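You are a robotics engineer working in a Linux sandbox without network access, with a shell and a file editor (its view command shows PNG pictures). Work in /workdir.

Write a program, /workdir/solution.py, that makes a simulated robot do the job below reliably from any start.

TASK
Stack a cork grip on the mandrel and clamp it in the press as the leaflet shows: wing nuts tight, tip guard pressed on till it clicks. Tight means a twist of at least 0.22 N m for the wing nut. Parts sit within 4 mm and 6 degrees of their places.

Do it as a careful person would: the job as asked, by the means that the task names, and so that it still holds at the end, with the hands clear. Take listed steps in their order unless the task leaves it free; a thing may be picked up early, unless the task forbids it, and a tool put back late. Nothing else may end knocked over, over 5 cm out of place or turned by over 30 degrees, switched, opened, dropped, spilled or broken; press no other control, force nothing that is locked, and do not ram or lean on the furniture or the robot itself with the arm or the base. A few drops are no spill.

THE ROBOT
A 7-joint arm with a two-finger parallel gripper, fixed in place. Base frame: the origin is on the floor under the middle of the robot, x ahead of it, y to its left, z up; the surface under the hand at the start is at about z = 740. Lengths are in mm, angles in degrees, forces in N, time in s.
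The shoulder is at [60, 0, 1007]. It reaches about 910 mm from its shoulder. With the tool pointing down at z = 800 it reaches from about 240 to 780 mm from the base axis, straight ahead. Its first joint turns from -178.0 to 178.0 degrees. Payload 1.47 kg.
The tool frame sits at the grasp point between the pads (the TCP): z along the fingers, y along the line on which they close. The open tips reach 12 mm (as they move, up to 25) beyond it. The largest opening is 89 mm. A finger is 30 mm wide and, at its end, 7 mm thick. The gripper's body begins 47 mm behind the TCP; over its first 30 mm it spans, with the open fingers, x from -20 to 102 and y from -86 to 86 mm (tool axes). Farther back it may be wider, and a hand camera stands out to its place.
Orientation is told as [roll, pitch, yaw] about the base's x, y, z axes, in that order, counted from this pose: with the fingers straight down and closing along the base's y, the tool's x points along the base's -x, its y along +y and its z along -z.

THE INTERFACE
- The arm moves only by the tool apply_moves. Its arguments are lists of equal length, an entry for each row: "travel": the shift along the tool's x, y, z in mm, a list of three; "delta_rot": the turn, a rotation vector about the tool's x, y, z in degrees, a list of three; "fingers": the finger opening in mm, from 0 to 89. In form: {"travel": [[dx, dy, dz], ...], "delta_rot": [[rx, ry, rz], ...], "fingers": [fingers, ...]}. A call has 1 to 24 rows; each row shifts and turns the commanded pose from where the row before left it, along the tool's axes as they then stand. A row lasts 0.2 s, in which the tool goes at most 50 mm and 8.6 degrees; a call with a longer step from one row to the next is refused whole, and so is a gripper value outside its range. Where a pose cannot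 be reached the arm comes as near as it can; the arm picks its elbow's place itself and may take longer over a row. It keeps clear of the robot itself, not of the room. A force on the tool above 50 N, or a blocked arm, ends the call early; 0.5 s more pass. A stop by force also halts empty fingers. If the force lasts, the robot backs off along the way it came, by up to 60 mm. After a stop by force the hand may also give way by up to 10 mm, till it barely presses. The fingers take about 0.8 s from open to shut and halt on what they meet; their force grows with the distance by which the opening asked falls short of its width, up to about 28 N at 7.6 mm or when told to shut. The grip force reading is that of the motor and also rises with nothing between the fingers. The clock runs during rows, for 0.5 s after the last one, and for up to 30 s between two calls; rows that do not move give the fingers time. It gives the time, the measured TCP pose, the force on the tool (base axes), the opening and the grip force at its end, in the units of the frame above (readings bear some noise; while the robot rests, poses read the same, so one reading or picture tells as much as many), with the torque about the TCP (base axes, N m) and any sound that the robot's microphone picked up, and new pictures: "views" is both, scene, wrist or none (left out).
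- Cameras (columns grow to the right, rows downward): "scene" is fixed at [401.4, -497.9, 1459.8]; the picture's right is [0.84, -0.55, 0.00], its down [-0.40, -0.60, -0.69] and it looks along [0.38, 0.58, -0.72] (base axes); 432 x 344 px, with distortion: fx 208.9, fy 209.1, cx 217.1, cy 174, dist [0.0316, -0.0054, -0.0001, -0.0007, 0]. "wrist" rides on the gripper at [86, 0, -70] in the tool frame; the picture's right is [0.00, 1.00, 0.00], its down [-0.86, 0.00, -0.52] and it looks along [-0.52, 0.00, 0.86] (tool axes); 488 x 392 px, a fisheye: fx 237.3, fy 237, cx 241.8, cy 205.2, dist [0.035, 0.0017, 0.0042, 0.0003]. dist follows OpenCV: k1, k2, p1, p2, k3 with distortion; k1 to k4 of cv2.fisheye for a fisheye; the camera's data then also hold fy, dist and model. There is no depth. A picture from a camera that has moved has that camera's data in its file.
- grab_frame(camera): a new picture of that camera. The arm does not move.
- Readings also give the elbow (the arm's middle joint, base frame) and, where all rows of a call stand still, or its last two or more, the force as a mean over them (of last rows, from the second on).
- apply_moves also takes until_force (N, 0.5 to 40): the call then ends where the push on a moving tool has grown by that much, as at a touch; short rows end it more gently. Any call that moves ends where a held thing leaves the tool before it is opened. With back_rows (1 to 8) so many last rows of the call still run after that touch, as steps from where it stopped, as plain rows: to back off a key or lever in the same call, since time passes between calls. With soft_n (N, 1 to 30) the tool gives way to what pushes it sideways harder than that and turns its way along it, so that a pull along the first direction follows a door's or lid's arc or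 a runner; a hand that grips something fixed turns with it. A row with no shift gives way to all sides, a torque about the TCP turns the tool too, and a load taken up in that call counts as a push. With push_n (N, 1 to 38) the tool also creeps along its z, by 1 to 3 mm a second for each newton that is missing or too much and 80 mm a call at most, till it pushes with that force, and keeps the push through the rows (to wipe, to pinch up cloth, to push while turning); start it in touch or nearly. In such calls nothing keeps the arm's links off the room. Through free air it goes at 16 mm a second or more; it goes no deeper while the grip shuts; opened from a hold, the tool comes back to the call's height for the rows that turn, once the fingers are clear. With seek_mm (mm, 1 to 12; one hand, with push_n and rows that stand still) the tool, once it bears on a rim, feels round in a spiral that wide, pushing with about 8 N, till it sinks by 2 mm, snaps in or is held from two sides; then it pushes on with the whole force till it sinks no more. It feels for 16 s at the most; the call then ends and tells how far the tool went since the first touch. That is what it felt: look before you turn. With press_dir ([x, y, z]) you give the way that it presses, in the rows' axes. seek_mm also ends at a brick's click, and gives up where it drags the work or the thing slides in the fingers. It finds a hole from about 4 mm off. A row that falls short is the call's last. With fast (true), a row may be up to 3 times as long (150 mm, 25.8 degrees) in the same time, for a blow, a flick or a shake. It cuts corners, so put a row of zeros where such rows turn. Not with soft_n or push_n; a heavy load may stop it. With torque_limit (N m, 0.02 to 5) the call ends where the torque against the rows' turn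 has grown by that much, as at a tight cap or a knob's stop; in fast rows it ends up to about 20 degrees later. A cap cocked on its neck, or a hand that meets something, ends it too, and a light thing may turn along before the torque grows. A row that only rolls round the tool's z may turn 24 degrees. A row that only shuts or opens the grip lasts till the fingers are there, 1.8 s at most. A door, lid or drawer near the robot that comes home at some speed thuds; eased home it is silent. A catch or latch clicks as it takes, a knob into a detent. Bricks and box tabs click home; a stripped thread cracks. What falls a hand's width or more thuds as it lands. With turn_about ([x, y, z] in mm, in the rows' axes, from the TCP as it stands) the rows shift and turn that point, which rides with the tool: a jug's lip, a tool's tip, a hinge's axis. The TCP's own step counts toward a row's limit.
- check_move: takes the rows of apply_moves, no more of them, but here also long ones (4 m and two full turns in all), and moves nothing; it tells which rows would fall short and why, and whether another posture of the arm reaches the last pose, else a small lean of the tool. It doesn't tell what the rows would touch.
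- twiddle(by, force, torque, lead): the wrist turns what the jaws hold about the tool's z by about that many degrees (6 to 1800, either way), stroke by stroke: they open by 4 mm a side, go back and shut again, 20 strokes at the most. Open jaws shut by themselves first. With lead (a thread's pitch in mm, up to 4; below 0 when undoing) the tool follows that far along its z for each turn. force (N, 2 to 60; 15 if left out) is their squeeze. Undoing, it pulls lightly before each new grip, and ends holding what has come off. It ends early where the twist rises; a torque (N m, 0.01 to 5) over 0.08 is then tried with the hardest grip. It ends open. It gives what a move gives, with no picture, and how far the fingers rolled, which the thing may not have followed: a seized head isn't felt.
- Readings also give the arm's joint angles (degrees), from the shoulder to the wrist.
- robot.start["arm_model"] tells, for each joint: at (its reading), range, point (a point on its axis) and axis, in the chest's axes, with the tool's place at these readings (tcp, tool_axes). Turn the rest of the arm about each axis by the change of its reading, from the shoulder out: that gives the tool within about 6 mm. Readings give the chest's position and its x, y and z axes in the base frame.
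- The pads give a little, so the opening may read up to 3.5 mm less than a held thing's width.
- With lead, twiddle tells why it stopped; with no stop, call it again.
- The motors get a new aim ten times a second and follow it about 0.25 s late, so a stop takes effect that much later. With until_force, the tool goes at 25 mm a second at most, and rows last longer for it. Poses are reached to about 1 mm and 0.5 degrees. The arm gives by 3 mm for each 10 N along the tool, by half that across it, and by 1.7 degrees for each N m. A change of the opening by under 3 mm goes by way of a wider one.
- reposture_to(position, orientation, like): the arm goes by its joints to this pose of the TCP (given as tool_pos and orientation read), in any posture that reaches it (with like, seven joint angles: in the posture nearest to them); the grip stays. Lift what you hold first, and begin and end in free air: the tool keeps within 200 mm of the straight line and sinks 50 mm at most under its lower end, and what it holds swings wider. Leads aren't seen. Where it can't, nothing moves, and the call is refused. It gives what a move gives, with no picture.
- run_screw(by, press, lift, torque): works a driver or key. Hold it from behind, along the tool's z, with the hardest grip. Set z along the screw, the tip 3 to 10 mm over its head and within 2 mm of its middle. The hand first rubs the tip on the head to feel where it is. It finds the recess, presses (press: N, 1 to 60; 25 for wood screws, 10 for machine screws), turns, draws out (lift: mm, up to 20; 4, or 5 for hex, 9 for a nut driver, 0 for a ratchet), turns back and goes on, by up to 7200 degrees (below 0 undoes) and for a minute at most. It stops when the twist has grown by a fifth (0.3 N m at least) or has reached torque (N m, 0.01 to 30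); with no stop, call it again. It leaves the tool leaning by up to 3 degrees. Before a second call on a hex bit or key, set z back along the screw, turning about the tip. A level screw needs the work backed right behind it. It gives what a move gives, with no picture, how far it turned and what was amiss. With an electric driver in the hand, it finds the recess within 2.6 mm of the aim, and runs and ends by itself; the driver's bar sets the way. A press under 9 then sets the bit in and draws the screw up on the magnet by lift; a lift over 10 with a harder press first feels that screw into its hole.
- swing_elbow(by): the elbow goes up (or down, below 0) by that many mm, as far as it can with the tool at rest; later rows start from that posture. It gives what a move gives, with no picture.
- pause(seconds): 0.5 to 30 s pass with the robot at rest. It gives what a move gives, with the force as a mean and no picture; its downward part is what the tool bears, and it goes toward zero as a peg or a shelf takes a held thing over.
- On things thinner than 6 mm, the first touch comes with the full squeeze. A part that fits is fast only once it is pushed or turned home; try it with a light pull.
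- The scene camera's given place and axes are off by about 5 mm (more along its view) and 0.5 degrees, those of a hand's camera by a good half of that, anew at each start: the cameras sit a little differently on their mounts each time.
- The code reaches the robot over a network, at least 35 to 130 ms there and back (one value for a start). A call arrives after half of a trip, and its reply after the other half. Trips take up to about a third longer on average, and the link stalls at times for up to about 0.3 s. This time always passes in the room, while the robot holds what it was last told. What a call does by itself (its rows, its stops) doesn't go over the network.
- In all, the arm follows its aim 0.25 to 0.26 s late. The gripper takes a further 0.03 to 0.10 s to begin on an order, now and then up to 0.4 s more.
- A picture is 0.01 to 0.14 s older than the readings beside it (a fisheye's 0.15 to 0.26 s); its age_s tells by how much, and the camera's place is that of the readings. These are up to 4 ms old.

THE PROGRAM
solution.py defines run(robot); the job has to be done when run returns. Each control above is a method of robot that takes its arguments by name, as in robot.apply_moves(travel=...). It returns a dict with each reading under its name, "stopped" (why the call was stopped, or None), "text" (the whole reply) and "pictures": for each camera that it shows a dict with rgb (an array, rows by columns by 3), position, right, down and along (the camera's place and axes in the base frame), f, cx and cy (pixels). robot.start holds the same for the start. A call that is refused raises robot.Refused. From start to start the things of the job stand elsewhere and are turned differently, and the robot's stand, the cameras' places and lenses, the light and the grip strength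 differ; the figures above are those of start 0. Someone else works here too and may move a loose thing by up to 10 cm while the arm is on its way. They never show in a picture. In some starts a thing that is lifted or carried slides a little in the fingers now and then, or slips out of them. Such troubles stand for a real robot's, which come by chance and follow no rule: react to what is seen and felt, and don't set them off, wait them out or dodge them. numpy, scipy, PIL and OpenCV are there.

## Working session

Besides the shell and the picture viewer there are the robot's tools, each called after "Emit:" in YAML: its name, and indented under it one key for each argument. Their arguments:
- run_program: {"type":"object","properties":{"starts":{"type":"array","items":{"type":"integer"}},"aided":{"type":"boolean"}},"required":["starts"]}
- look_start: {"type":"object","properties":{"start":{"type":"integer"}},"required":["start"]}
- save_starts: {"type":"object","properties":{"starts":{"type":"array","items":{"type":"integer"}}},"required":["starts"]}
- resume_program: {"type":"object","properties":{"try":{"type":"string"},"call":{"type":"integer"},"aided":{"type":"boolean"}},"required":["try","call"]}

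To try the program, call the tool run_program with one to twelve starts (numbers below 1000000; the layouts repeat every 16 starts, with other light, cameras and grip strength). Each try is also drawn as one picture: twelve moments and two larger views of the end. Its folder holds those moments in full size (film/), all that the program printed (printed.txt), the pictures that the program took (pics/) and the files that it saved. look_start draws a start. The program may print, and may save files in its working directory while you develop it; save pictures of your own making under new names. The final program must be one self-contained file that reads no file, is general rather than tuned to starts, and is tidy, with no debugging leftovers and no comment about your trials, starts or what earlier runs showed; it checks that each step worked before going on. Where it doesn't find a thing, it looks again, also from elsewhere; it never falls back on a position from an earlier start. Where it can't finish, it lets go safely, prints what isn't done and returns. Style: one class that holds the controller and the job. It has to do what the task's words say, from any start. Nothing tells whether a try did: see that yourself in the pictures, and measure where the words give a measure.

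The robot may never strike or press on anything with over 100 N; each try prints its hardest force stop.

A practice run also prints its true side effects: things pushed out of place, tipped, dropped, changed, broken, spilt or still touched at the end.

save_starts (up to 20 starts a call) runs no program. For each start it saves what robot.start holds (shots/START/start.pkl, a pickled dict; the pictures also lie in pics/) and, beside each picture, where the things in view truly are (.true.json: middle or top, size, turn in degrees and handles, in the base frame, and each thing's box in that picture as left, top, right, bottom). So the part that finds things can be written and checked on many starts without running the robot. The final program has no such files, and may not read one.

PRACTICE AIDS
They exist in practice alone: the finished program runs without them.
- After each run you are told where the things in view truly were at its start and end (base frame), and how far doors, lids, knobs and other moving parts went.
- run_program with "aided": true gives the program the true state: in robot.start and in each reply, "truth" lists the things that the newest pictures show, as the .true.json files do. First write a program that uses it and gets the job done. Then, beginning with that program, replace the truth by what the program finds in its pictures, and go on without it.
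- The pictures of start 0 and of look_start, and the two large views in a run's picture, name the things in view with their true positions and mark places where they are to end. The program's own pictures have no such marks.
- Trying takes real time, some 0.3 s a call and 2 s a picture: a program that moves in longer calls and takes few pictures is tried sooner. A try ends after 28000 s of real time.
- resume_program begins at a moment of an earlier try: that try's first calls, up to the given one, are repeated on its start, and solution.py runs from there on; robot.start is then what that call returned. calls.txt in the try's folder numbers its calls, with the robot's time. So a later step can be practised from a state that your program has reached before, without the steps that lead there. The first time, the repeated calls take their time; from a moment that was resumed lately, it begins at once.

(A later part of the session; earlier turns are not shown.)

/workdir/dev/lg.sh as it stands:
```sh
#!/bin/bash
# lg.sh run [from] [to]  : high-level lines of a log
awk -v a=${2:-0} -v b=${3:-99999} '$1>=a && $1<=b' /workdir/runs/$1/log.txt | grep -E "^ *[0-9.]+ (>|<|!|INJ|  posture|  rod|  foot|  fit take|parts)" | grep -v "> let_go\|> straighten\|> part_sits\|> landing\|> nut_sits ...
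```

```bash
cd /workdir && sed -n 1,350p src/d_job.py
```

```text
# ---------------------------------------------------------------- the job

class CorkGripJob:
    """Drives the arm through the leaflet's steps. A step that goes wrong raises RuntimeError and is tried again."""

    def __init__(self, robot):
        self.robot = robot
        self.troubles = (RuntimeError, ValueError, robot.Refused)
        self.opening = 89.0
        self.mount = None
        self.held = None
        self.heard = ""
        self.fixed, self.parts, self.others = {}, [], np.empty((0, 3))
        self.surveys = 0
        self.handled = False
        self.placed = 0
        self.nuts = []
        self.clamped = False
        self.read(robot.start)
        self.aim = self.pose

    # ---- moving

    def read(self, reply):
        self.reply = reply
        axes = Rotation.from_euler("xyz", reply["orientation"], degrees=True).as_matrix() * [-1, 1, -1]
        position = np.array(reply["tool_pos"], float)
        self.pose = np.r_[position, hand_angles(axes, bearing(position) - reply["joint angles"][6])]
        self.heard += str(reply.get("heard", ""))

    def send(self, rows, goal, trust=0.3, views="none", **limits):
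        """Run rows of (shift, turn) towards the goal; True if a limit ended them early.

        `trust` is how far the measured pose corrects the idea of where the arm was sent.
        """
        for first in range(0, len(rows), 24):
            part = np.array(rows[first:first + 24], float)
            self.read(self.robot.apply_moves(travel=part[:, :3].tolist(), delta_rot=part[:, 3:].tolist(),
                                             fingers=[float(self.opening)] * len(part),
                                             views=views if first + 24 >= len(rows) else "none", **limits))
            short = any("out of reach" in key for key in self.reply)
            if short or self.reply["stopped"]:
                trust = 1
                break
        self.aim = goal + trust * (self.pose - goal)
        if self.held and self.reply["finger_gap"] < 0.6 * self.held.width:
            kind, self.held = self.held.kind, None
            raise RuntimeError(f"the {kind} left the fingers")
        if short and norm((self.pose - goal)[:3]) > 3:
            raise RuntimeError("a pose was out of reach")
        if self.reply["stopped"] and not limits:
            raise RuntimeError(f"a move was {self.reply['stopped']}")
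        return bool(self.reply["stopped"])

    def move(self, *poses, step=45.0, rest=0, **options):
        """Go through these poses in straight lines."""
        path = [self.aim]
        for pose in poses:
            change = pose - path[-1]
            count = int(np.ceil(max(norm(change[:3]) / step, norm(change[3:]) / 7.5, 1)))
            path += list(np.linspace(path[-1], pose, count + 1)[1:])
        path = np.array(path + [path[-1]] * rest)
        axes = Rotation.from_matrix(hand_axes(path))
        rows = np.hstack([axes[:-1].inv().apply(np.diff(path[:, :3], axis=0)),
                          (axes[:-1].inv() * axes[1:]).as_rotvec(degrees=True)])
        far = norm(path[:, :3] - path[0, :3]).max() > 100
        return self.send(rows.round(4), path[-1], trust=0.8 if far else 0.3, **options)

    def spin(self, angle, step=22.5, advance=0.0, **limits):
        """Roll the upright hand clockwise, sinking by `advance`."""
        count = int(np.ceil(max(abs(angle) / step, 1)))
        rows = [[0, 0, advance / count, 0, 0, angle / count]] * count
        return self.send(rows, self.aim - [0, 0, advance, angle, 0, 0], **limits)

    def fingers(self, opening):
        if opening != self.opening:
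            self.opening = opening
            self.send([np.zeros(6)], self.aim, trust=0)
        return self.reply["finger_gap"]

    def straighten(self):
        """Go to the ready pose, in the posture that leaves every joint the most room."""
        self.read(self.robot.reposture_to(position=READY[:3].tolist(), orientation=[0, 0, 180], like=READY_JOINTS))
        self.aim = self.pose

    def travel(self, *poses, opening=None, **options):
        """Rise clear of the press, unwind the shoulder if it has swung round, then go through these poses."""
        if self.aim[2] < TRAVEL_Z - 25:
            self.move(*([lifted(self.aim, 60)] if self.aim[2] < TABLE + 80 else []), aloft(self.aim))
        if abs(self.reply["joint angles"][2]) > 65:
            self.move(READY)
            self.straighten()
        if opening is not None:
            self.opening = opening
        way = np.linspace(self.aim, poses[0], 7)[1:-1]
        self.move(*(map(aloft, way) if overreach(way).max() > 0 else []), *poses, **options)

    def look(self, pose, far=False):
        """The hand camera's view from this pose."""
        (self.travel if far else self.move)(pose, rest=2, views="wrist")
        return make_view(self.reply, np.zeros(6) if self.mount is None else self.mount)

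    # ---- finding things

    def survey(self):
        """Look over the whole mat, each time from other places, and list what lies on it."""
        swing = (0, 9, -9)[self.surveys % 3]
        self.surveys += 1
        poses = [np.r_[radius * level(angle + swing)[:2], TABLE + 290, angle + swing, tilt, 0] for radius, angle, tilt in
                 ((430, 0, 15), (430, -38, 15), (690, -28, 24), (720, 0, 26), (690, 28, 24), (430, 38, 15))]
        poses += [np.array([x, y + 3 * swing, TABLE + 260, heading, tilt, 0.0]) for x, y, heading, tilt in
                  ((560, 130, 100, 10), (600, 0, 0, 0), (560, -130, -100, 10))]
        self.travel(poses[0], opening=89)
        views = [self.look(pose, far=True) for pose in poses]
        if self.mount is None:
            holes, heights = holes_of(read_map(views, {})[0])
            if len(holes) < 4:
                raise RuntimeError("too few parts are in sight")
            self.mount, _ = calibrate(views, holes, heights)
        parts, self.others = read_map(views, self.fixed)
        for part in parts:
            if part.kind not in self.fixed:
                sharpen(part, views)
        self.fixed = {part.kind: part for part in parts if part.kind in ("press", "holder") and part.strength > 0.42}
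        if len(self.fixed) < 2:
            raise RuntimeError("the press or the mandrel's holder is not in sight")
        strays = [part for part in parts if self.handled and part.kind in BODY and not any(
            old.kind == part.kind and not tipped(old) and norm(old.place - part.place) < 4 for old in self.parts)]
        self.parts = [part for part in parts if part.kind not in self.fixed and part.strength > 0.42]
        if self.handled and not self.placed:
            self.parts += filter(None, [find_rod(views, self.others)])
        for part in strays:
            self.look_closely(part, views)

    def near_views(self, point):
        """Views of a point on the mat from all round it, as far as the hand gets there."""
        points = self.obstacles()
        for side in (-135, -45, 45, 135):
            poses = np.array([np.r_[point + out * level(heading) + height * UP, heading, tilt, 0]
                              for height, out, tilt in ((60, 30, 0), (60, 30, 15), (60, 0, 25), (120, 40, 0), (120, 0, 25))
                              for heading in bearing(point) + side + np.array([0, -20, 20])])
            for pose in poses[overreach(poses) < -10]:
                if clearance(np.linspace(pose, aloft(pose), 8), 70, points).min() > 0.8:
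                    self.travel(aloft(pose), opening=70)
                    yield self.look(pose)
                    break

    def look_closely(self, part, far_views):
        """See from nearby what a part that may have fallen is and which way up it lies, and list it so."""
        point = on_mat(middle_of(part))
        views = list(self.near_views(point))
        views += sorted(far_views, key=lambda view: norm(view.eye - point))[:max(0, 3 - len(views))]
        self.forget(part)
        kinds = LOOK_ALIKE.get("plain" if part.kind == "long" else part.kind, [part.kind])
        postures = [(kind, angle) for kind in kinds for angle in (0, *RESTS[kind])]
        if part.kind not in STACK:
            postures += [(kind, 90) for kind in dict.fromkeys(STACK) if self.missing(kind)]
        part = find_posture(views, point, postures)
        if part.strength > (0.5 if part.kind in STACK else 0.64):
            self.parts.append(part)

    def forget(self, part):
        self.parts = [other for other in self.parts if other is not part]

    def missing(self, kind):
        """Whether fewer parts of this kind lie on the mat than are still needed."""
        return sum(part.kind == kind for part in self.parts) < ORDER[self.placed:].count(kind)

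    def obstacles(self, but=None):
        things = [part for part in self.parts if part is not but] + [self.fixed["holder"]]
        if not self.placed and self.missing("mandrel"):
            things.append(Record(kind="mandrel", place=self.fixed["holder"].place, axes=np.eye(3)))
        return np.vstack([self.others, assembly(self.fixed["press"], self.placed), *map(surface, things)])

    def on_press(self, height, along=0.0):
        """The point at this height over the press's middle, or that far along towards a post."""
        press = self.fixed["press"]
        return np.r_[(press.place + along * press.axes[:, 0])[:2], height]

    def press_heading(self):
        """The heading square to the press that points away from the robot."""
        return wrap(bearing(self.fixed["press"].axes[:, 1]), 180)

    def stack_top(self):
        return BASE_TOP + sum(HEIGHT[kind] for kind in ORDER[:self.placed] if kind in STACK or kind == "bar")

    def looks_at(self, point):
        """Slanting views of a point on the press, from one side after another."""
        for swing in (0, 35):
            heading, beyond = self.press_heading() + swing, 20 + 0.3 * (POST_TOP - point[2])
            pose = np.r_[point[:2] + beyond * level(heading)[:2], TRAVEL_Z + 10, heading, 0, 0]
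            yield self.look(aloft(pose), far=True)

    def tip_pose(self, heading):
        """A pose from which the camera sees the mandrel's tip past whatever the hand holds."""
        if not self.held:
            return np.r_[self.on_press(MANDREL_TOP + 65) - 20 * level(heading), heading, 0, 0]
        back = 20 + 0.4 * abs(self.held.lean[0])
        return self.carrying(self.on_press(MANDREL_TOP + 38) - back * level(heading), heading)

    # ---- handling parts

    def best_grasp(self, kind):
        grasps = [plan_grasp(part, self.obstacles(but=part)) for part in self.parts if part.kind == kind]
        if not any(grasps):
            raise RuntimeError(f"no {kind} part is {'within reach' if grasps else 'in sight'}")
        return min(filter(None, grasps), key=lambda grasp: grasp.cost)

    def pick(self, kind):
        """Take up the easiest part of this kind, upright and squarely; else it is first set down the right way."""
        for _ in range(5):
            grasp = self.best_grasp(kind)
            self.take(grasp)
            if not grasp.pose[5] and not self.held.fallen:
                return
            self.put_down()
        raise RuntimeError(f"the {kind} cannot be gripped squarely")

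    def take(self, grasp):
        part = grasp.part
        self.travel(aloft(grasp.pose), opening=grasp.opening)
        view = self.look(lifted(grasp.pose, LOOK_HEIGHT))
        seen, yaw = part.place, bearing(part.axes[:, 0])
        if tipped(part):
            found = fit([view], part.kind, part.place, part.axes, [5, 1, 0, 0, 0, 1], turn(yaw * UP), model=all_round)
        else:
            found = fit([view], part.kind, part.place, part.axes, [11, 11, 0, 0, 0, dict(nut=15, bar=3).get(part.kind, 0)])
        part.place, part.axes, strength = found
        if strength < (0.47 if tipped(part) else 0.55) or norm(part.place - seen) > 6:
            raise RuntimeError(f"the {part.kind} part is no longer where it was")
        pose = grasp_pose(part, grasp.pose[3:] + [wrap(bearing(part.axes[:, 0]) - yaw), 0, 0], grasp.width, grasp.along)
        self.move(lifted(pose, 28))
        if self.move(pose, step=5, until_force=6) and self.pose[2] > pose[2] + 2.5:
            raise RuntimeError(f"the fingers met something over the {part.kind} part")
        if norm((self.pose - pose)[:3]) > 1.2:
            self.move(pose)
        gap = self.fingers(0)
        if not -3.5 < gap - grasp.width < 3:
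            self.fingers(grasp.opening)
            raise RuntimeError(f"the fingers closed to {gap:.0f} mm at the {part.kind} part")
        self.forget(part)
        self.hold(part, grasp.width)
        if self.held.fallen:
            self.held.lean[0] = np.clip(pose[4], -25, 25) if grasp.rest is None else grasp.rest
        self.move(lifted(pose, LOOK_HEIGHT), aloft(pose))

    def hold(self, part, width):
        """Note how the part lies in the closed fingers; `lean` is the hand's tilt and roll for carrying it."""
        tool, level_hand = hand_axes(self.pose), abs(self.pose[5]) < 2
        offset = (part.place - self.pose[:3]) @ tool
        if level_hand and abs(offset[1]) < 4:
            offset[1] = 0
        yaw = wrap(bearing(part.axes[:, 0]) - self.pose[3], 180) if part.kind == "nut" else 0.0
        self.held = Record(kind=part.kind, width=width, offset=offset, axes=tool.T @ part.axes, yaw=yaw,
                           lean=self.pose[4:] * [1, not level_hand], fallen=tipped(part) > 0, height_known=False)
        self.handled = True

    def carrying(self, foot, heading):
        """The hand pose that holds the part with its foot here."""
        pose = np.r_[foot, heading, self.held.lean]
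        pose[:3] -= hand_axes(pose) @ self.held.offset
        return pose

    def foot(self):
        return self.pose[:3] + hand_axes(self.pose) @ self.held.offset

    def check_hold(self, pose):
        """Go to this pose, see whether the part has slid in the fingers, and return the view.

        One picture cannot tell a slide along the fingers from one across them, so the first is
        assumed until a touch has told the part's height.
        """
        view, held = self.look(pose), self.held
        axes, frame = turn((self.pose[3] + held.yaw) * UP), turn(self.pose[3] * UP)

        def slide(span, along):
            place = fit([view], held.kind, self.foot(), axes, [*span, 0, 0, 0], along, held=True)[0]
            return (place - self.foot()) @ view.tool

        shift = slide([10, 1.5, 0], frame) if held.height_known else slide([0, 1.5, 10], view.tool)
        if norm(shift[::2]) < (2.5 if held.kind == "nut" else 1.2):
            shift = slide([1.5, 1.5, 0], frame) if held.kind in STACK else np.zeros(3)
        held.offset = held.offset + shift * [1, 0, 1]
        if held.kind in STACK:
            # The fingers centre a ring, so if it shows to one side, it is the camera that sits off.
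            self.mount[1] -= 0.6 * np.clip(shift[1], -1, 1)
            set_mount(view, self.mount)
        return view

    def settled(self, pose):
        """The held part as it will rest on the mat once it is let go at this pose."""
        held, tool = self.held, hand_axes(pose)
        part = Record(kind=held.kind, place=pose[:3] + tool @ held.offset, axes=tool @ held.axes)
        if held.fallen and 45 < tipped(part) < 135:
            angle = min(RESTS[part.kind], key=lambda rest: abs(rest - tipped(part)))
            part.place, part.axes = lying(part.kind, on_mat(middle_of(part)), bearing(part.axes[:, 2]), angle)
        else:
            part.place = on_mat(middle_of(part) if held.fallen else part.place)
            part.axes = turn(bearing(part.axes[:, 0]) * UP)
        return part

    def landing(self):
        """The pose that sets the held part on the mat with room all round, as near the hand as may be.

        A part that stays on its side is laid across the arm's reach, where the tilted hand can stand it up.
        """
        held, points = self.held, self.obstacles()
        spots = lattice((330, -400, TABLE), (560, 400, TABLE), (12, 41, 1))
        poses = np.array([self.carrying(spot, bearing(spot) + swing) for spot in spots if 390 < norm(spot[:2]) < 600
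                          for swing in ((0, -90, 90) if held.fallen else (0,))])
        tools = hand_axes(poses)
        shape = surface(Record(kind=held.kind, place=held.offset, axes=held.axes))[::3]
        body = poses[:, None, :2] + (shape @ tools.transpose(0, 2, 1))[..., :2]
        room = np.minimum(KDTree(points[:, :2]).query(body)[0], body[..., 0] - 230).min(1)
        across = abs((tools @ held.axes[:, 2] * level(bearing(poses))).sum(-1)) < 0.7
        order = np.argsort(0.02 * norm((poses - self.pose)[:, :2]) - np.minimum(room, 60))
        for pose in poses[order][(across & (wrist_at_ease(poses) | (not held.fallen)))[order]]:
            path, part = np.linspace(pose, aloft(pose), 8), self.settled(pose)
            if overreach(path).max() <= 0 and clearance(path, held.width + 11, points).min() > 0.7:
                if not tipped(part) or (grasp := plan_grasp(part, points)) and grasp.cost < 90:
                    return pose
        raise RuntimeError("there is no free place on the mat")

    def put_down(self):
        """Set the held part on a free place of the mat, or the upright mandrel back in its holder."""
        held = self.held
        if held.kind == "mandrel" and not held.fallen:
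            self.move_mandrel(self.on_press(TABLE), self.fixed["holder"].place + HOLDER_HEIGHT * UP)
            return
        if held.kind == "mandrel":
            held.lean[0] = wrap(bearing(held.axes[::2, 2]), 180)
        pose = self.landing()
        self.travel(aloft(pose), lifted(pose, 45 if held.fallen else 22))
        self.move(lifted(pose, -12), step=3, until_force=4)
        part = self.settled(self.pose)
        self.release()
        if held.fallen:
            self.survey()
        else:
            self.parts.append(part)

    def release(self, spare=11):
        width, self.held = self.held.width, None
        self.fingers(width + spare)

    def touch_down(self, point, heading, depth, force=3.0, lift=0):
        """Lower the held part's foot onto this point until it meets something, by `depth` past it at most."""
        hover = self.foot()[2] + lift if lift else point[2] + 7
        self.move(*([lifted(self.aim, lift)] if lift else []), self.carrying(np.r_[point[:2], hover], heading))
```

```bash
cd /workdir && sed -n 351,670p src/d_job.py; cat src/e_debug.py
```

```text
        self.move(self.carrying(point - depth * UP, heading), step=1.5, until_force=force)
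        return self.foot()

    def note_height(self, felt, true):
        """Correct the idea of the hold from a touch: the foot was at the true height, not at the one reckoned."""
        self.held.offset = self.held.offset + np.clip(true - felt, -10, 10) * UP @ hand_axes(self.pose)
        self.held.height_known = True

    def feel_in(self, mouth, heading, sink, tries, force=3.0):
        """Lower the held part at `mouth` until its foot is `sink` below it, always at the likeliest untried spot."""
        spots = lattice((-5, -5), (5, 5), (41, 41))
        belief = np.exp(-norm(spots) ** 2 / 1.6) + 0.05 * np.exp(-norm(spots) ** 2 / 14)
        heights = []
        for _ in range(tries):
            chance = ndimage.gaussian_filter(belief.reshape(41, 41), 3)
            foot = self.touch_down(mouth + [*spots[chance.argmax()], 0], heading, sink + 3, force, 3.5 * bool(heights))
            if foot[2] < mouth[2] - sink:
                return True
            belief *= 1 - 0.9 * np.exp(-norm(mouth[:2] + spots - foot[:2]) ** 4)
            heights.append(foot[2])
        self.note_height(max(heights), mouth[2])
        self.move(lifted(self.aim, 14))
        return False

    # ---- the steps

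    def find_parts(self):
        for _ in range(3):
            self.survey()
            if not any(map(self.missing, ORDER[1:])):
                break
        self.nuts = [Record(place=self.on_press(POST_TOP, x), yaw=0.0) for x in (POST_SPACING, -POST_SPACING)]

    def fetch_awkward_parts(self):
        """Bring forward the parts that the growing stack would bar the arm from."""
        for part in list(self.parts):
            last = max(index for index, kind in enumerate(ORDER) if kind == part.kind)
            later = plan_grasp(part, np.vstack([self.others, surface(self.fixed["holder"]),
                                                assembly(self.fixed["press"], last)]))
            if not later or later.cost > 30:
                now = plan_grasp(part, self.obstacles(but=part))
                if now and (not later or later.cost > now.cost + 30):
                    self.take(now)
                    self.put_down()

    def stand_mandrel(self):
        for _ in range(3):
            if any(part.kind == "mandrel" for part in self.parts):
                self.raise_mandrel()
        holder = self.fixed["holder"].place
        pose = np.r_[holder[:2], MANDREL_TOP - 10, bearing(holder), 20, 0]
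        pose[:3] -= 8 * hand_axes(pose)[:, 2]
        self.travel(lifted(pose, 60), opening=40)
        if self.move(pose, step=5, until_force=5):
            raise RuntimeError("the fingers met the mandrel's top")
        self.move(pose)
        if abs(self.fingers(0) - WIDTH["mandrel"]) > 2.5:
            self.fingers(40)
            raise RuntimeError("the mandrel is not in its holder")
        self.hold(Record(kind="mandrel", place=holder + 5 * UP, axes=np.eye(3)), WIDTH["mandrel"])
        self.move_mandrel(holder, self.on_press(BASE_TOP))

    def move_mandrel(self, start, mouth):
        """Carry the mandrel low over the mat, pass between the posts, and stand it in the hole at `mouth`."""
        heading, out, middle = self.aim[3], level(self.press_heading()), self.on_press(TABLE)
        beside = middle + 50 * out * np.sign((self.fixed["holder"].place - middle) @ out)
        self.move(lifted(self.aim, max(TABLE + 35 - self.foot()[2], 1)), step=8)
        self.move(*[self.carrying(np.r_[point[:2], TABLE + 55], heading) for point in (start, beside, mouth)], step=30)
        if not self.seat_mandrel(mouth, heading):
            raise RuntimeError("the mandrel does not go into the hole")

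    def seat_mandrel(self, mouth, heading):
        """Feel the held mandrel into the hole at `mouth` and let go of it; False if the hole is not found."""
        for tries in (4, 6, 9, 12):
            view = self.look(self.carrying(mouth + 10 * UP + 11 * level(heading + 90), heading))
            foot = find_foot(view, self.foot(), self.pose[3])
            if foot is not None and norm(foot - self.foot()) > 2:
                self.held.offset = (foot - view.tcp) @ view.tool
            if self.feel_in(mouth, heading, 10, tries, force=2.0):
                self.move(lifted(self.aim, -20), step=1.5, until_force=5)
                self.release(34)
                return True
        return False

    def raise_mandrel(self):
        """Take the fallen mandrel off the mat and stand it in its holder, or first lay it where that can be done."""
        grasp = self.best_grasp("mandrel")
        self.take(grasp)
        if grasp.rest is None:
            self.put_down()
            return
        holder, out = self.fixed["holder"].place, self.press_heading()
        heading = out + 130 * np.sign((holder - self.fixed["press"].place) @ level(out + 90))
        aside = holder - 230 * level(out)
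        way = [self.carrying(point, heading) for point in (aside + 240 * UP, aside + 75 * UP, holder + 75 * UP)]
        self.travel(*way, step=30)
        if not self.seat_mandrel(holder + HOLDER_HEIGHT * UP, heading):
            self.move(*way[::-1], step=30)
            raise RuntimeError("the mandrel does not go into its holder")
        self.move(self.aim + np.r_[80 * level(heading), 0, 0, 0])

    def mandrel_stands(self):
        views = (self.look(self.tip_pose(self.press_heading() + swing), far=True) for swing in (0, 35))
        return any(find_tip(view, self.on_press(MANDREL_TOP)) is not None for view in views)

    def thread_on_tip(self, heading, sink):
        """Bring the held part over the mandrel and feel it on."""
        middle = self.on_press(MANDREL_TOP)
        self.travel(aloft(self.tip_pose(heading)))
        for tries, swing in ((3, 0), (5, 15), (8, -15), (12, 0)):
            if self.held.kind == "bar":
                # The bar hides the tip, but by now the rings hold the mandrel upright.
                self.check_hold(self.tip_pose(heading))
                tip = middle
            else:
                tip = find_tip(self.check_hold(self.tip_pose(heading + swing)), middle)
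            if tip is not None and self.feel_in(tip, heading, sink, tries):
                return
        raise RuntimeError(f"the {self.held.kind} part does not go on the mandrel")

    def add_ring(self):
        self.pick(ORDER[self.placed])
        heading = self.press_heading()
        self.thread_on_tip(heading, 9)
        self.move(self.carrying(self.on_press(max(self.stack_top() + 1, MANDREL_TOP - 46)), heading), step=5, until_force=5)
        self.release()

    def part_sits(self):
        """Whether the ring or bar whose turn it is shows better on the stack than the face it should cover."""
        kind, seat = ORDER[self.placed], self.on_press(self.stack_top())
        axes, span = self.fixed["press"].axes, [0.7, 1.2, 1.5, 0, 0, 0]
        shape, place = ("bar", seat) if kind == "bar" else ("top", seat + HEIGHT[kind] * UP)
        return any(fit([view], shape, place, axes, span)[2] > fit([view], "top", seat, axes, span)[2]
                   for view in self.looks_at(seat))

    def add_bar(self):
        self.pick("bar")
        square = self.press_heading() + 90 * (1 if self.pose[3] > self.press_heading() else -1)
        for heading in (square, square + 1, square - 1):
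            self.thread_on_tip(heading, 7)
            if self.feel_in(self.on_press(POST_TOP), heading, 3, 10, force=4.0):
                for _ in range(3):
                    self.move(lifted(self.aim, self.stack_top() - 9 - self.foot()[2]), step=3, until_force=6)
                    if self.foot()[2] < self.stack_top() + 2:
                        break
                self.release()
                return
        raise RuntimeError("the bar does not go over the posts")

    def next_nut(self):
        return self.nuts[self.placed - ORDER.index("nut")]

    def add_nut(self, nut=None):
        """Set a nut on its post; it has found the thread when it sits lower than on the post's rim."""
        nut = nut or self.next_nut()
        self.pick("nut")
        heading, post = self.press_heading(), np.r_[nut.place[:2], POST_TOP]
        self.travel(aloft(self.carrying(post, heading)))
        for tries in (5, 8, 12):
            self.check_hold(self.carrying(post + 25 * UP, heading))
            rim = self.touch_down(post - 5 * level(heading), heading, 12)
            self.note_height(rim[2], POST_TOP)
            self.move(lifted(self.aim, 5))
            if abs(rim[2] - POST_TOP) < 2 and self.feel_in(post, heading, 1.15, tries):
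                nut.place, nut.yaw = post - 1.8 * UP, self.pose[3] + self.held.yaw
                self.release(30 if self.held.width < 20 else 8)
                return
        raise RuntimeError("the nut does not go on its post")

    def nut_sits(self, nut=None):
        nut = nut or self.next_nut()
        for view in self.looks_at(nut.place):
            _, axes, strength = fit([view], "nut", nut.place, turn(nut.yaw * UP), [1, 1, 2, 0, 0, 75])
            if strength > 0.58:
                nut.yaw = bearing(axes[:, 0])
                return True
        return False

    def grip_wings(self, nut):
        """Shut the fingers on the nut's wings with the wrist wound back; returns how far it can turn from there."""
        end = bearing(nut.place) - 85
        heading = end + 15 + (nut.yaw - end - 15) % 180
        pose = np.r_[nut.place + 35.3 * UP, heading, 0, 0]
        self.fingers(46)
        if norm((self.aim - pose)[:3]) > 5:
            self.move(lifted(self.aim, max(1, pose[2] + 25 - self.aim[2])), lifted(pose, 25), pose)
        else:
            self.spin(self.aim[3] - heading)
        if norm((self.pose - pose)[:3]) > 1 or norm((self.pose - pose)[3:]) > 1:
            self.move(pose)
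        if not 1.5 < self.fingers(0) < 13:
            raise RuntimeError("the fingers did not close on a nut's wings")
        return heading - end

    def turn_nut(self, nut, angle, step, **limits):
        """Turn the gripped nut and follow it down its thread; True if a limit ended the turn early."""
        before = self.pose[3]
        stopped = self.spin(angle, step, angle * PITCH / 360, **limits)
        nut.place, nut.yaw = nut.place - (before - self.pose[3]) * PITCH / 360 * UP, self.pose[3]
        return stopped

    def screw_down(self, nut, height):
        """Run a nut down, stroke by stroke, until it is at this height or bears on the bar."""
        for _ in range(30):
            left = (nut.place[2] - height) * 360 / PITCH
            if left < 15:
                return
            step = 22.5 if nut.place[2] > self.stack_top() + 0.5 else 9.0
            stopped = self.turn_nut(nut, min(self.grip_wings(nut), left), step, torque_limit=0.3)
            if stopped and nut.place[2] < self.stack_top() + 2.5:
                return
        raise RuntimeError("a nut binds on its post")

    def tighten(self, nut):
        """Give a nut one stroke in small steps; True once it stands against the full twist with the hand at rest."""
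        for _ in range(min(int(self.grip_wings(nut) / 14), 8)):
            self.turn_nut(nut, 14, 5.0)
            if self.reply["torque"][2] > TIGHT:
                return True
        return False

    def clamp(self):
        """Run both nuts down to the bar, then tighten them in turn, the higher one first so that the bar stays level."""
        for nut in self.nuts:
            if not self.nut_sits(nut):
                self.add_nut(nut)
        self.screw_down(self.nuts[0], self.stack_top() + 0.4)
        self.screw_down(self.nuts[1], self.stack_top() - 1.5)
        loose = self.nuts
        for _ in range(20):
            nut = max(loose, key=lambda nut: nut.place[2])
            if self.tighten(nut):
                loose = [other for other in loose if other is not nut]
            if not loose:
                self.fingers(46)
                return
        raise RuntimeError("a nut turns without getting tight")

    def add_guard(self):
        self.pick("guard")
        self.heard = ""
        self.thread_on_tip(self.press_heading(), 6)
        for force in (15, 22):
            self.move(lifted(self.aim, -14), step=1, until_force=force)
            if "snap" in self.heard:
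                break
        self.release(16)

    def guard_sits(self):
        seat = self.on_press(MANDREL_TOP - 12)
        for view in self.looks_at(seat):
            place, _, strength = fit([view], "guard", seat, np.eye(3), [0.6, 1.2, 10, 0, 0, 0])
            if strength > 0.5 and abs(place[2] - seat[2]) < 3:
                return "snap" in self.heard
        return False

    # ---- the whole job

    def attempt(self, name, action, check=None):
        """Do a step until it has worked, looking over the mat anew after each failure."""
        for count in range(7):
            try:
                if count:
                    self.let_go()
                    self.survey()
                    if check and self.missing(name) and check():
                        return
                action()
                if not check or check():
                    return
                print(f"{name}: it is not seen in its place")
            except self.troubles as trouble:
                print(f"{name}: {trouble}")
        raise RuntimeError(f"gave up at: {name}")

    def let_go(self):
        if self.held:
            self.put_down()
        self.fingers(max(self.opening, 40))
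        self.travel(aloft(self.aim))

    def get_ready(self):
        self.straighten()
        self.attempt("finding the parts", self.find_parts)
        self.attempt("fetching parts", self.fetch_awkward_parts)

    def assemble(self):
        steps = dict(mandrel=(self.stand_mandrel, self.mandrel_stands), bar=(self.add_bar, self.part_sits),
                     nut=(self.add_nut, self.nut_sits), guard=(self.add_guard, self.guard_sits))
        while self.placed < len(ORDER):
            kind = ORDER[self.placed]
            if kind == "guard":
                self.attempt("tightening", self.clamp)
                self.clamped = True
            self.attempt(kind, *steps.get(kind, (self.add_ring, self.part_sits)))
            self.placed += 1

    def withdraw(self):
        """Set down whatever is still held and take the open hand away from the work."""
        for _ in range(3):
            try:
                self.let_go()
                self.travel(READY - [150, 0, 0, 0, 0, 0], opening=89)
                return
            except self.troubles as trouble:
                print(f"withdrawing: {trouble}")

    def run(self):
        try:
            self.get_ready()
            self.assemble()
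            print("Done: the grip is stacked and clamped, and the tip guard is on.")
        except self.troubles as trouble:
            left = ORDER[self.placed:-1] + ([] if self.clamped else ["tightening"]) + ["guard"]
            print(f"Stopped ({trouble}). Not done: {', '.join(left)}.")
        self.withdraw()


def run(robot):
    CorkGripJob(robot).run()


# ======== debug wrapper (development only)
import pickle, time, sys, traceback
np.set_printoptions(precision=1, suppress=True, linewidth=200)
RESUME = None; PROBE = True
LOG = open("log.txt", "w", buffering=1); JOB = []; FITS = []; T0 = time.time()
def log(*a): print(f"{JOB[0].reply['t']:7.1f}" if JOB else "", *a, file=LOG)
NAME = {'steel mandrel': 'mandrel', 'press bar': 'bar', 'wing nut': 'nut', 'tip guard': 'guard', 'cork grip leaflet': 'leaflet'}
def true_near(kind, p):
    T = [o for o in JOB[0].reply.get('truth', []) if NAME.get(o['name'], o['name'].split()[0]) == {'tip': 'mandrel'}.get(kind, kind)]
    if not T: return None
    o = min(T, key=lambda o: norm(np.array(o['centre']) - p)); return (o['centre'], o['foot_top_z'], o['yaw'], o['tilt'])
_fit = fit
def fit(views, kind, place, axes, span, frame=np.eye(3), held=False, model=outline):
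    r = _fit(views, kind, place, axes, span, frame, held, model); who = sys._getframe(1).f_code.co_name
    if len(views) == 1 and who not in ('sharpen', '<dictcomp>', 'find_posture'):
        rv = Rotation.from_matrix(r[1] @ axes.T).as_rotvec(degrees=True) @ frame; tr = true_near(kind, r[0])
        log('  fit', who, kind, r[0], 'd', (r[0] - place) @ frame, rv, 's %.2f' % r[2], 'true', tr)
        FITS.append(dict(who=who, kind=kind, place=place, axes=axes, span=span, frame=frame, held=held, out=r, true=tr, placed=JOB[0].placed, mount=JOB[0].mount.copy(),
                         reply={k: v for k, v in JOB[0].reply.items() if k != 'text'}))
        pickle.dump(FITS[-1], open(f"fit{len(FITS):03d}.pkl", "wb"))
    return r
_tip = find_tip
def find_tip(view, point):
    r = _tip(view, point); log('  tip', r, 'true', true_near('tip', point))
    FITS.append(dict(who='tip', kind='tip', place=point, out=r, placed=JOB[0].placed, mount=JOB[0].mount.copy(), reply={k: v for k, v in JOB[0].reply.items() if k != 'text'}))
    pickle.dump(FITS[-1], open(f"fit{len(FITS):03d}.pkl", "wb")); return r
_foot = find_foot
def find_foot(view, point, heading):
    r = _foot(view, point, heading); log('  foot', None if r is None else r - point, 'true', true_near('mandrel', point))
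    FITS.append(dict(who='foot', kind='mandrel', place=point, out=r, placed=JOB[0].placed, mount=JOB[0].mount.copy(), reply={k: v for k, v in JOB[0].reply.items() if k != 'text'}))
    pickle.dump(FITS[-1], open(f"fit{len(FITS):03d}.pkl", "wb")); return r
_post = find_posture
def find_posture(views, point, postures):
    p = _post(views, point, postures); log('  posture', len(views), point, '->', p.kind, tipped(p), round(bearing(p.axes[:, 2])), middle_of(p), 's %.2f' % p.strength, 'true', true_near(p.kind, p.place)); return p
_rod = find_rod
def find_rod(views, others):
    p = _rod(views, others); log('  rod', p and (tipped(p), round(bearing(p.axes[:, 2])), middle_of(p), round(p.strength, 2))); return p
CALLS = [-1]
_read = CorkGripJob.read
def read(self, reply):
    CALLS[0] += 1; _read(self, reply)
    if time.time() - T0 > 3300: raise KeyError('watchdog')
CorkGripJob.read = read
_send = CorkGripJob.send
def send(self, rows, goal, **k):
    who = [f.name for f in traceback.extract_stack()[:-1] if f.name not in ('move', 'travel', 'look', 'spin', 'fingers', 'wrapped', '<listcomp>', 'send')][-1]
    try: return _send(self, rows, goal, **k)
    finally:
        r = self.reply; extra = [str(v)[:60] for key, v in r.items() if key == 'heard' or 'reach' in key]
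        log('     ', who, len(rows), self.pose, 'err', (self.pose - goal), 'F', r['force'], 'Tz', r['torque'][2], 'gap', r['finger_gap'], 'j', [round(a) for a in r['joint angles'][:3]], 'foot' if self.held else '', self.foot() if self.held else '', (r['stopped'] or '')[:70], *extra)
CorkGripJob.send = send
def trace(name):
    f = getattr(CorkGripJob, name)
    def wrapped(self, *a, **k):
        log('>', name, *[(x.part.kind, tipped(x.part), x.pose, x.width, x.opening, x.along, x.rest, round(x.cost)) if hasattr(x, 'part') else (x.kind, x.place) if hasattr(x, 'kind') else x for x in a if not callable(x) and not isinstance(x, list)], 'real', round(time.time() - T0))
        if name == 'attempt': pickle.dump({k: v for k, v in self.__dict__.items() if k not in ('robot', 'reply', 'troubles')}, open(f'state_{self.placed}_{CALLS[0]}.pkl', 'wb'))
        try: r = f(self, *a, **k)
        except (RuntimeError, ValueError) as e: log('! ', name, e); raise
        if name == 'survey': log('parts', self.mount, ' '.join('%s %.0f %.0f %.2f;' % (p.kind, *p.place[:2], p.strength) for p in [*self.parts, *self.fixed.values()]))
        if r is not None: log('<', name, r)
        return r
    setattr(CorkGripJob, name, wrapped)
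for _n in ('attempt', 'straighten', 'survey', 'take', 'put_down', 'landing', 'look_closely', 'feel_in', 'screw_down', 'tighten', 'let_go', 'part_sits', 'nut_sits', 'guard_sits'): trace(_n)
def run(robot):
    JOB.append(CorkGripJob(robot))
    if RESUME: JOB[0].__dict__.update(pickle.loads(RESUME)); JOB[0].get_ready = lambda: None
    JOB[0].run()
    if PROBE and JOB[0].placed == len(ORDER):
        j = JOB[0]
        for nut in j.nuts:
            j.grip_wings(nut); out = [j.reply['torque'][2]]
            for _ in range(3): j.spin(2.5, 2.5); out.append(j.reply['torque'][2])
            print('probe', nut.place[2].round(2), out)
        j.fingers(46); j.travel(aloft(j.aim))
    pass; print('real', round(time.time() - T0))
```

```bash
cd /workdir && ls runs | tail -20; W=230 dev/lg.sh 040_start9 | head -120
```

```text
037_start3
037_start6
037_start8
038_start105
038_start107
038_start110
038_start114
039_start0
039_start1
039_start2
039_start3
040_start10
040_start11
040_start4
040_start5
040_start6
040_start7
040_start8
040_start9
041_start5
 3.8 > attempt finding the parts
 29.2 parts [-0.1 -0.1 -0.6 -0.1 0.1 0.2] bar 718 -138 1.05; long 491 196 0.97; plain 540 383 0.96; plain 418 90 0.98; plain 474 -134 0.98; red 652 -361 1.13; long 749 40 0.97; red 736 -362 1.13; black 474 300 0.82; green 536 -187
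 29.2 > attempt fetching parts
 29.2 > attempt mandrel
 50.7 INJECTED DROP mandrel 1 10 [ 694.1 77.1 1003.4 11.8 19.9 0.1]
 79.4 rod ((91.2), -99, ([711.6, 25. , 745.3]), 0.78)
 79.4 parts [-0.1 -0.1 -0.6 -0.1 0.1 0.2] bar 718 -138 1.03; long 491 196 0.97; red 651 -362 1.13; plain 418 90 0.93; long 748 41 0.99; plain 474 -134 0.96; plain 540 383 0.99; red 736 -362 1.13; black 805 -23 0.86; green 536 -187
 79.4 > take ('mandrel', (91.2), ([709.8, 13.6, 767.3, 80.8, 55. , 0. ]), 6, 14, 105, (-36.2), 75)
 98.5 fit take mandrel [728.6 128.5 747.5] d [ 0.2 -1. 0. ] [-0. -0. 0.3] s 0.72 true ([712.0, 24.0, 746.0], [739.0, 752.0], 179.0, 91)
 113.8 foot [ 1.4 -1.7 0. ] true ([720.0, 143.0, 885.0], [779.0, 991.0], 141.0, 0)
 113.8 > feel_in [729.7 150.5 770. ] 129.86566110769928 10 4
 126.7 < feel_in False
 127.9 foot [-0.5 0.6 0. ] true ([720.0, 147.0, 886.0], [780.0, 992.0], 141.0, 0)
 127.9 > feel_in [729.7 150.5 770. ] 129.86566110769928 10 6
 144.2 < feel_in False
 145.4 foot [-1.2 1.4 0. ] true ([720.0, 146.0, 886.0], [780.0, 992.0], 141.0, 1)
 145.4 > feel_in [729.7 150.5 770. ] 129.86566110769928 10 9
 169.5 < feel_in False
 170.7 foot [-2.4 2.9 0. ] true ([720.0, 146.0, 887.0], [781.0, 993.0], 141.0, 2)
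 170.7 > feel_in [729.7 150.5 770. ] 129.86566110769928 10 12
 203.0 < feel_in False
 206.8 < landing [371.5 268.5 759.9 -68.9 54. -0. ]
 251.9 rod ((90.9), 111, ([373.5, 259.2, 744.7]), 0.75)
 251.9 > look_closely ('nut', ([340.3, 348.8, 740. ]))
 289.2 posture 4 [340.3 348.8 740. ] -> nut 90.0 -158 [340.4 345.4 747.8] s 0.46 true ([570.0, 171.0, 750.0], [740.0, 760.0], -53.0, 0)
 289.2 parts [-0.1 -0.1 -0.6 -0.1 0.1 0.2] bar 718 -138 1.00; plain 539 384 0.94; long 749 40 0.98; plain 418 90 0.97; plain 474 -133 0.94; red 736 -362 1.13; red 652 -362 1.13; long 491 196 0.96; green 536 -187 0.88; black 474 30
 324.4 rod ((91.0), 111, ([373.2, 259.7, 744.8]), 0.77)
 324.4 parts [-0.1 -0.1 -0.6 -0.1 0.1 0.2] bar 718 -138 1.06; long 491 196 0.96; plain 418 90 0.98; plain 539 383 0.96; plain 474 -134 0.97; red 652 -361 1.13; long 749 40 0.98; red 736 -361 1.13; black 474 299 0.82; green 536 -18
 324.4 > take ('mandrel', (91.0), ([372.8, 260.7, 769.3, -68.8, 29. , 0. ]), 6, 20, 105, (-62.0), 17)
 342.3 fit take mandrel [408.9 161.2 746.6] d [ 2.4 -1.2 0. ] [ 0. 0. -0.8] s 0.74 true ([374.0, 258.0, 743.0], [739.0, 746.0], 21.0, 90)
 387.6 rod ((89.5), -68, ([516.5, 41.6, 743.8]), 0.76)
 387.6 parts [-0.1 -0.1 -0.6 -0.1 0.1 0.2] bar 718 -138 1.04; long 491 196 0.98; long 748 41 0.98; plain 418 90 0.93; red 652 -361 1.14; plain 474 -133 0.97; plain 540 383 0.99; red 736 -361 1.13; black 474 300 0.86; black 806 -23
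 387.6 > take ('mandrel', (89.5), ([516.9, 40.7, 768.6, 111.9, 29. , 0. ]), 6, 20, 105, (-60.5), 91)
 404.6 fit take mandrel [478.8 139.4 743. ] d [ 1.4 -1.2 0. ] [-0. -0. -0.6] s 0.73 true ([517.0, 41.0, 743.0], [739.0, 746.0], 22.0, 90)
 426.4 foot [ 1.4 -1.7 0. ] true ([722.0, 142.0, 884.0], [778.0, 990.0], -38.0, 0)
 426.4 > feel_in [729.7 150.5 770. ] 129.86566110769928 10 4
 430.6 < feel_in True
 453.1 foot [0. 0. 0.] true ([600.0, -7.0, 881.0], [775.0, 987.0], -38.0, 1)
 453.1 > feel_in [599.7 -19.7 765. ] 11.638364385232082 10 4
 457.2 < feel_in True
 464.0 > attempt long
 464.0 > take ('long', (0.0), ([491. , 196.2, 769.5, 21.8, 0. , 0. ]), 31.5, 45.5, 12.7, 0, 0)
 467.7 fit take long [490.1 194.5 740. ] d [-0.9 -1.7 0. ] [0. 0. 0.] s 0.93 true ([491.0, 195.0, 753.0], [740.0, 765.0], -9.0, 0)
 477.2 > feel_in [603. -19.4 955. ] -0.13433889230071827 9 3
 481.2 < feel_in True
 486.7 < part_sits True
 486.7 > attempt nut
 486.7 > take ('nut', (0.0), ([ 434.6, -443.5, 766.6, -41. , 0. , 0. ]), 16, 30, 0, 0, 0)
 491.3 fit take nut [ 433. -443.3 740. ] d [-1.7 0.2 0. ] [ 0. 0. -1.6] s 0.93 true ([434.0, -444.0, 750.0], [740.0, 760.0], 137.0, 0)
 500.8 INJECTED DROP nut 6 12 [ 561.3 -82.6 1011.3 -11. -0. 0. ]
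 530.1 parts [-0.1 -0.5 -0.6 -0.1 0.1 0.2] bar 718 -138 1.01; plain 539 384 0.94; plain 417 90 0.97; red 736 -361 1.14; plain 474 -133 0.93; red 652 -361 1.13; long 748 41 0.97; green 536 -187 0.84; black 473 300 0.84; black 806 -
 538.8 < nut_sits False
 538.8 > take ('nut', (0.0), ([569.2, 171.1, 766.6, -52.3, 0. , 0. ]), 16, 30, 0, 0, 3)
 543.6 fit take nut [569.1 171.8 740. ] d [-0. 0.6 0. ] [ 0. 0. -0.3] s 0.95 true ([570.0, 171.0, 750.0], [740.0, 760.0], -53.0, 0)
 552.8 INJECTED DROP nut 1 7 [ 585.8 96.3 1012.6 -22.9 -0.3 0.1]
 581.4 > look_closely ('nut', ([553.4, 141.7, 740. ]))
 608.8 posture 4 [553.4 141.7 740. ] -> nut 120.0 154 [555.7 141.5 749.3] s 0.85 true ([552.0, 143.0, 746.0], [734.0, 758.0], -116.0, 120)
 608.8 parts [-0.1 -0.5 -0.6 -0.1 0.1 0.2] bar 718 -138 1.06; plain 539 383 0.96; plain 475 -133 0.96; plain 417 90 0.98; red 652 -361 1.13; long 748 40 0.99; red 736 -361 1.12; green 536 -187 0.90; black 473 300 0.82; black 806 -
 620.2 < nut_sits False
 620.2 > take ('nut', (120.0), ([538.2, 150.2, 766.8, -26.3, 55. , 0. ]), 39, 53, 14, (-35.0), 64)
 624.8 fit take nut [558.4 139.8 751.8] d [ 0.4 -1.2 0. ] [-0. -0. -0.2] s 0.94 true ([552.0, 143.0, 746.0], [734.0, 758.0], -116.0, 120)
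 630.9 ! take the fingers closed to 0 mm at the nut part
 666.7 > look_closely ('nut', ([561.7, 143.1, 740. ]))
 693.6 posture 4 [561.7 143.1 740. ] -> nut 120.0 149 [563.6 141.8 749.3] s 0.83 true ([560.0, 144.0, 746.0], [734.0, 758.0], -122.0, 120)
 693.6 parts [-0.1 -0.5 -0.6 -0.1 0.1 0.2] bar 718 -138 1.04; long 749 41 0.97; plain 418 90 0.95; red 652 -361 1.14; plain 540 383 0.99; plain 474 -133 0.97; red 736 -361 1.13; black 806 -22 0.90; green 536 -187 0.87; black 474 3
 706.3 < nut_sits False
 706.3 > take ('nut', (120.0), ([546.9, 151.9, 766.8, -31. , 55. , 0. ]), 39, 53, 14, (-35.0), 64)
 711.1 fit take nut [566. 139.8 751.8] d [ 0.5 -1.2 0. ] [-0. -0. -0.9] s 0.93 true ([560.0, 144.0, 746.0], [734.0, 758.0], -122.0, 120)
 716.6 ! take the fingers closed to 0 mm at the nut part
 753.6 > look_closely ('nut', ([579.1, 147.3, 740. ]))
 780.7 posture 4 [579.1 147.3 740. ] -> nut 120.0 119 [577.9 142.9 749.3] s 0.80 true ([576.0, 147.0, 746.0], [734.0, 758.0], -152.0, 120)
 780.7 parts [-0.1 -0.5 -0.6 -0.1 0.1 0.2] bar 718 -138 1.00; plain 539 384 0.95; plain 418 91 0.97; red 737 -361 1.15; plain 474 -133 0.91; red 652 -361 1.12; long 749 41 0.97; green 536 -187 0.84; black 473 300 0.82; black 806 -
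 792.0 < nut_sits False
 792.0 > take ('nut', (120.0), ([568.5, 160. , 766.8, -61.4, 55. , 0. ]), 39, 53, 14, (-35.0), 65)
 797.5 fit take nut [579.1 140. 751.8] d [ 0.4 -1.2 0. ] [-0. -0. -1.1] s 0.90 true ([576.0, 147.0, 746.0], [734.0, 758.0], -152.0, 120)
 803.9 ! take the fingers closed to 0 mm at the nut part
 838.6 > look_closely ('nut', ([578.6, 130.1, 740. ]))
 866.4 posture 4 [578.6 130.1 740. ] -> nut 120.0 155 [579. 129.4 749.3] s 0.72 true ([575.0, 132.0, 748.0], [734.0, 761.0], -121.0, 90)
 866.4 parts [-0.1 -0.5 -0.6 -0.1 0.1 0.2] bar 718 -138 1.06; plain 539 383 0.96; plain 418 90 0.97; plain 474 -133 0.98; red 652 -361 1.13; red 736 -361 1.11; long 748 41 0.97; green 536 -186 0.90; black 474 300 0.82; black 806 -
 877.7 < nut_sits False
 877.7 > take ('nut', (120.0), ([561.4, 137.8, 766.8, -25.4, 55. , 0. ]), 39, 53, 14, (-35.0), 63)
 882.3 fit take nut [581.8 128. 751.8] d [ 0.1 -1.2 0. ] [ 0. -0. -1.2] s 0.77 true ([575.0, 132.0, 748.0], [734.0, 761.0], -121.0, 90)
 889.1 ! take the fingers closed to 10 mm at the nut part
 923.0 > look_closely ('nut', ([590.7, 140. , 740. ]))
 950.5 posture 4 [590.7 140. 740. ] -> nut 120.0 146 [590.4 140.3 749.3] s 0.72 true ([587.0, 143.0, 748.0], [734.0, 761.0], -127.0, 90)
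 950.5 parts [-0.1 -0.5 -0.6 -0.1 0.1 0.2] bar 718 -138 1.03; long 748 41 1.00; red 652 -361 1.13; plain 418 90 0.95; plain 539 383 0.98; plain 474 -133 0.97; red 737 -361 1.11; green 536 -187 0.88; black 806 -22 0.89; black 473 3
 961.8 < nut_sits False
 961.8 > take ('nut', (120.0), ([574.3, 151.3, 766.8, -34.4, 55. , 0. ]), 39, 53, 14, (-35.0), 64)
 966.7 fit take nut [593. 138.5 751.8] d [ 0. -1.2 0. ] [ 0. -0. -1.1] s 0.79 true ([587.0, 143.0, 748.0], [734.0, 761.0], -127.0, 90)
 972.4 < landing [573.9 184.5 764. 17.8 -35. 0. ]
 973.6 ! put_down the nut left the fingers
 973.6 ! attempt gave up at: nut
```

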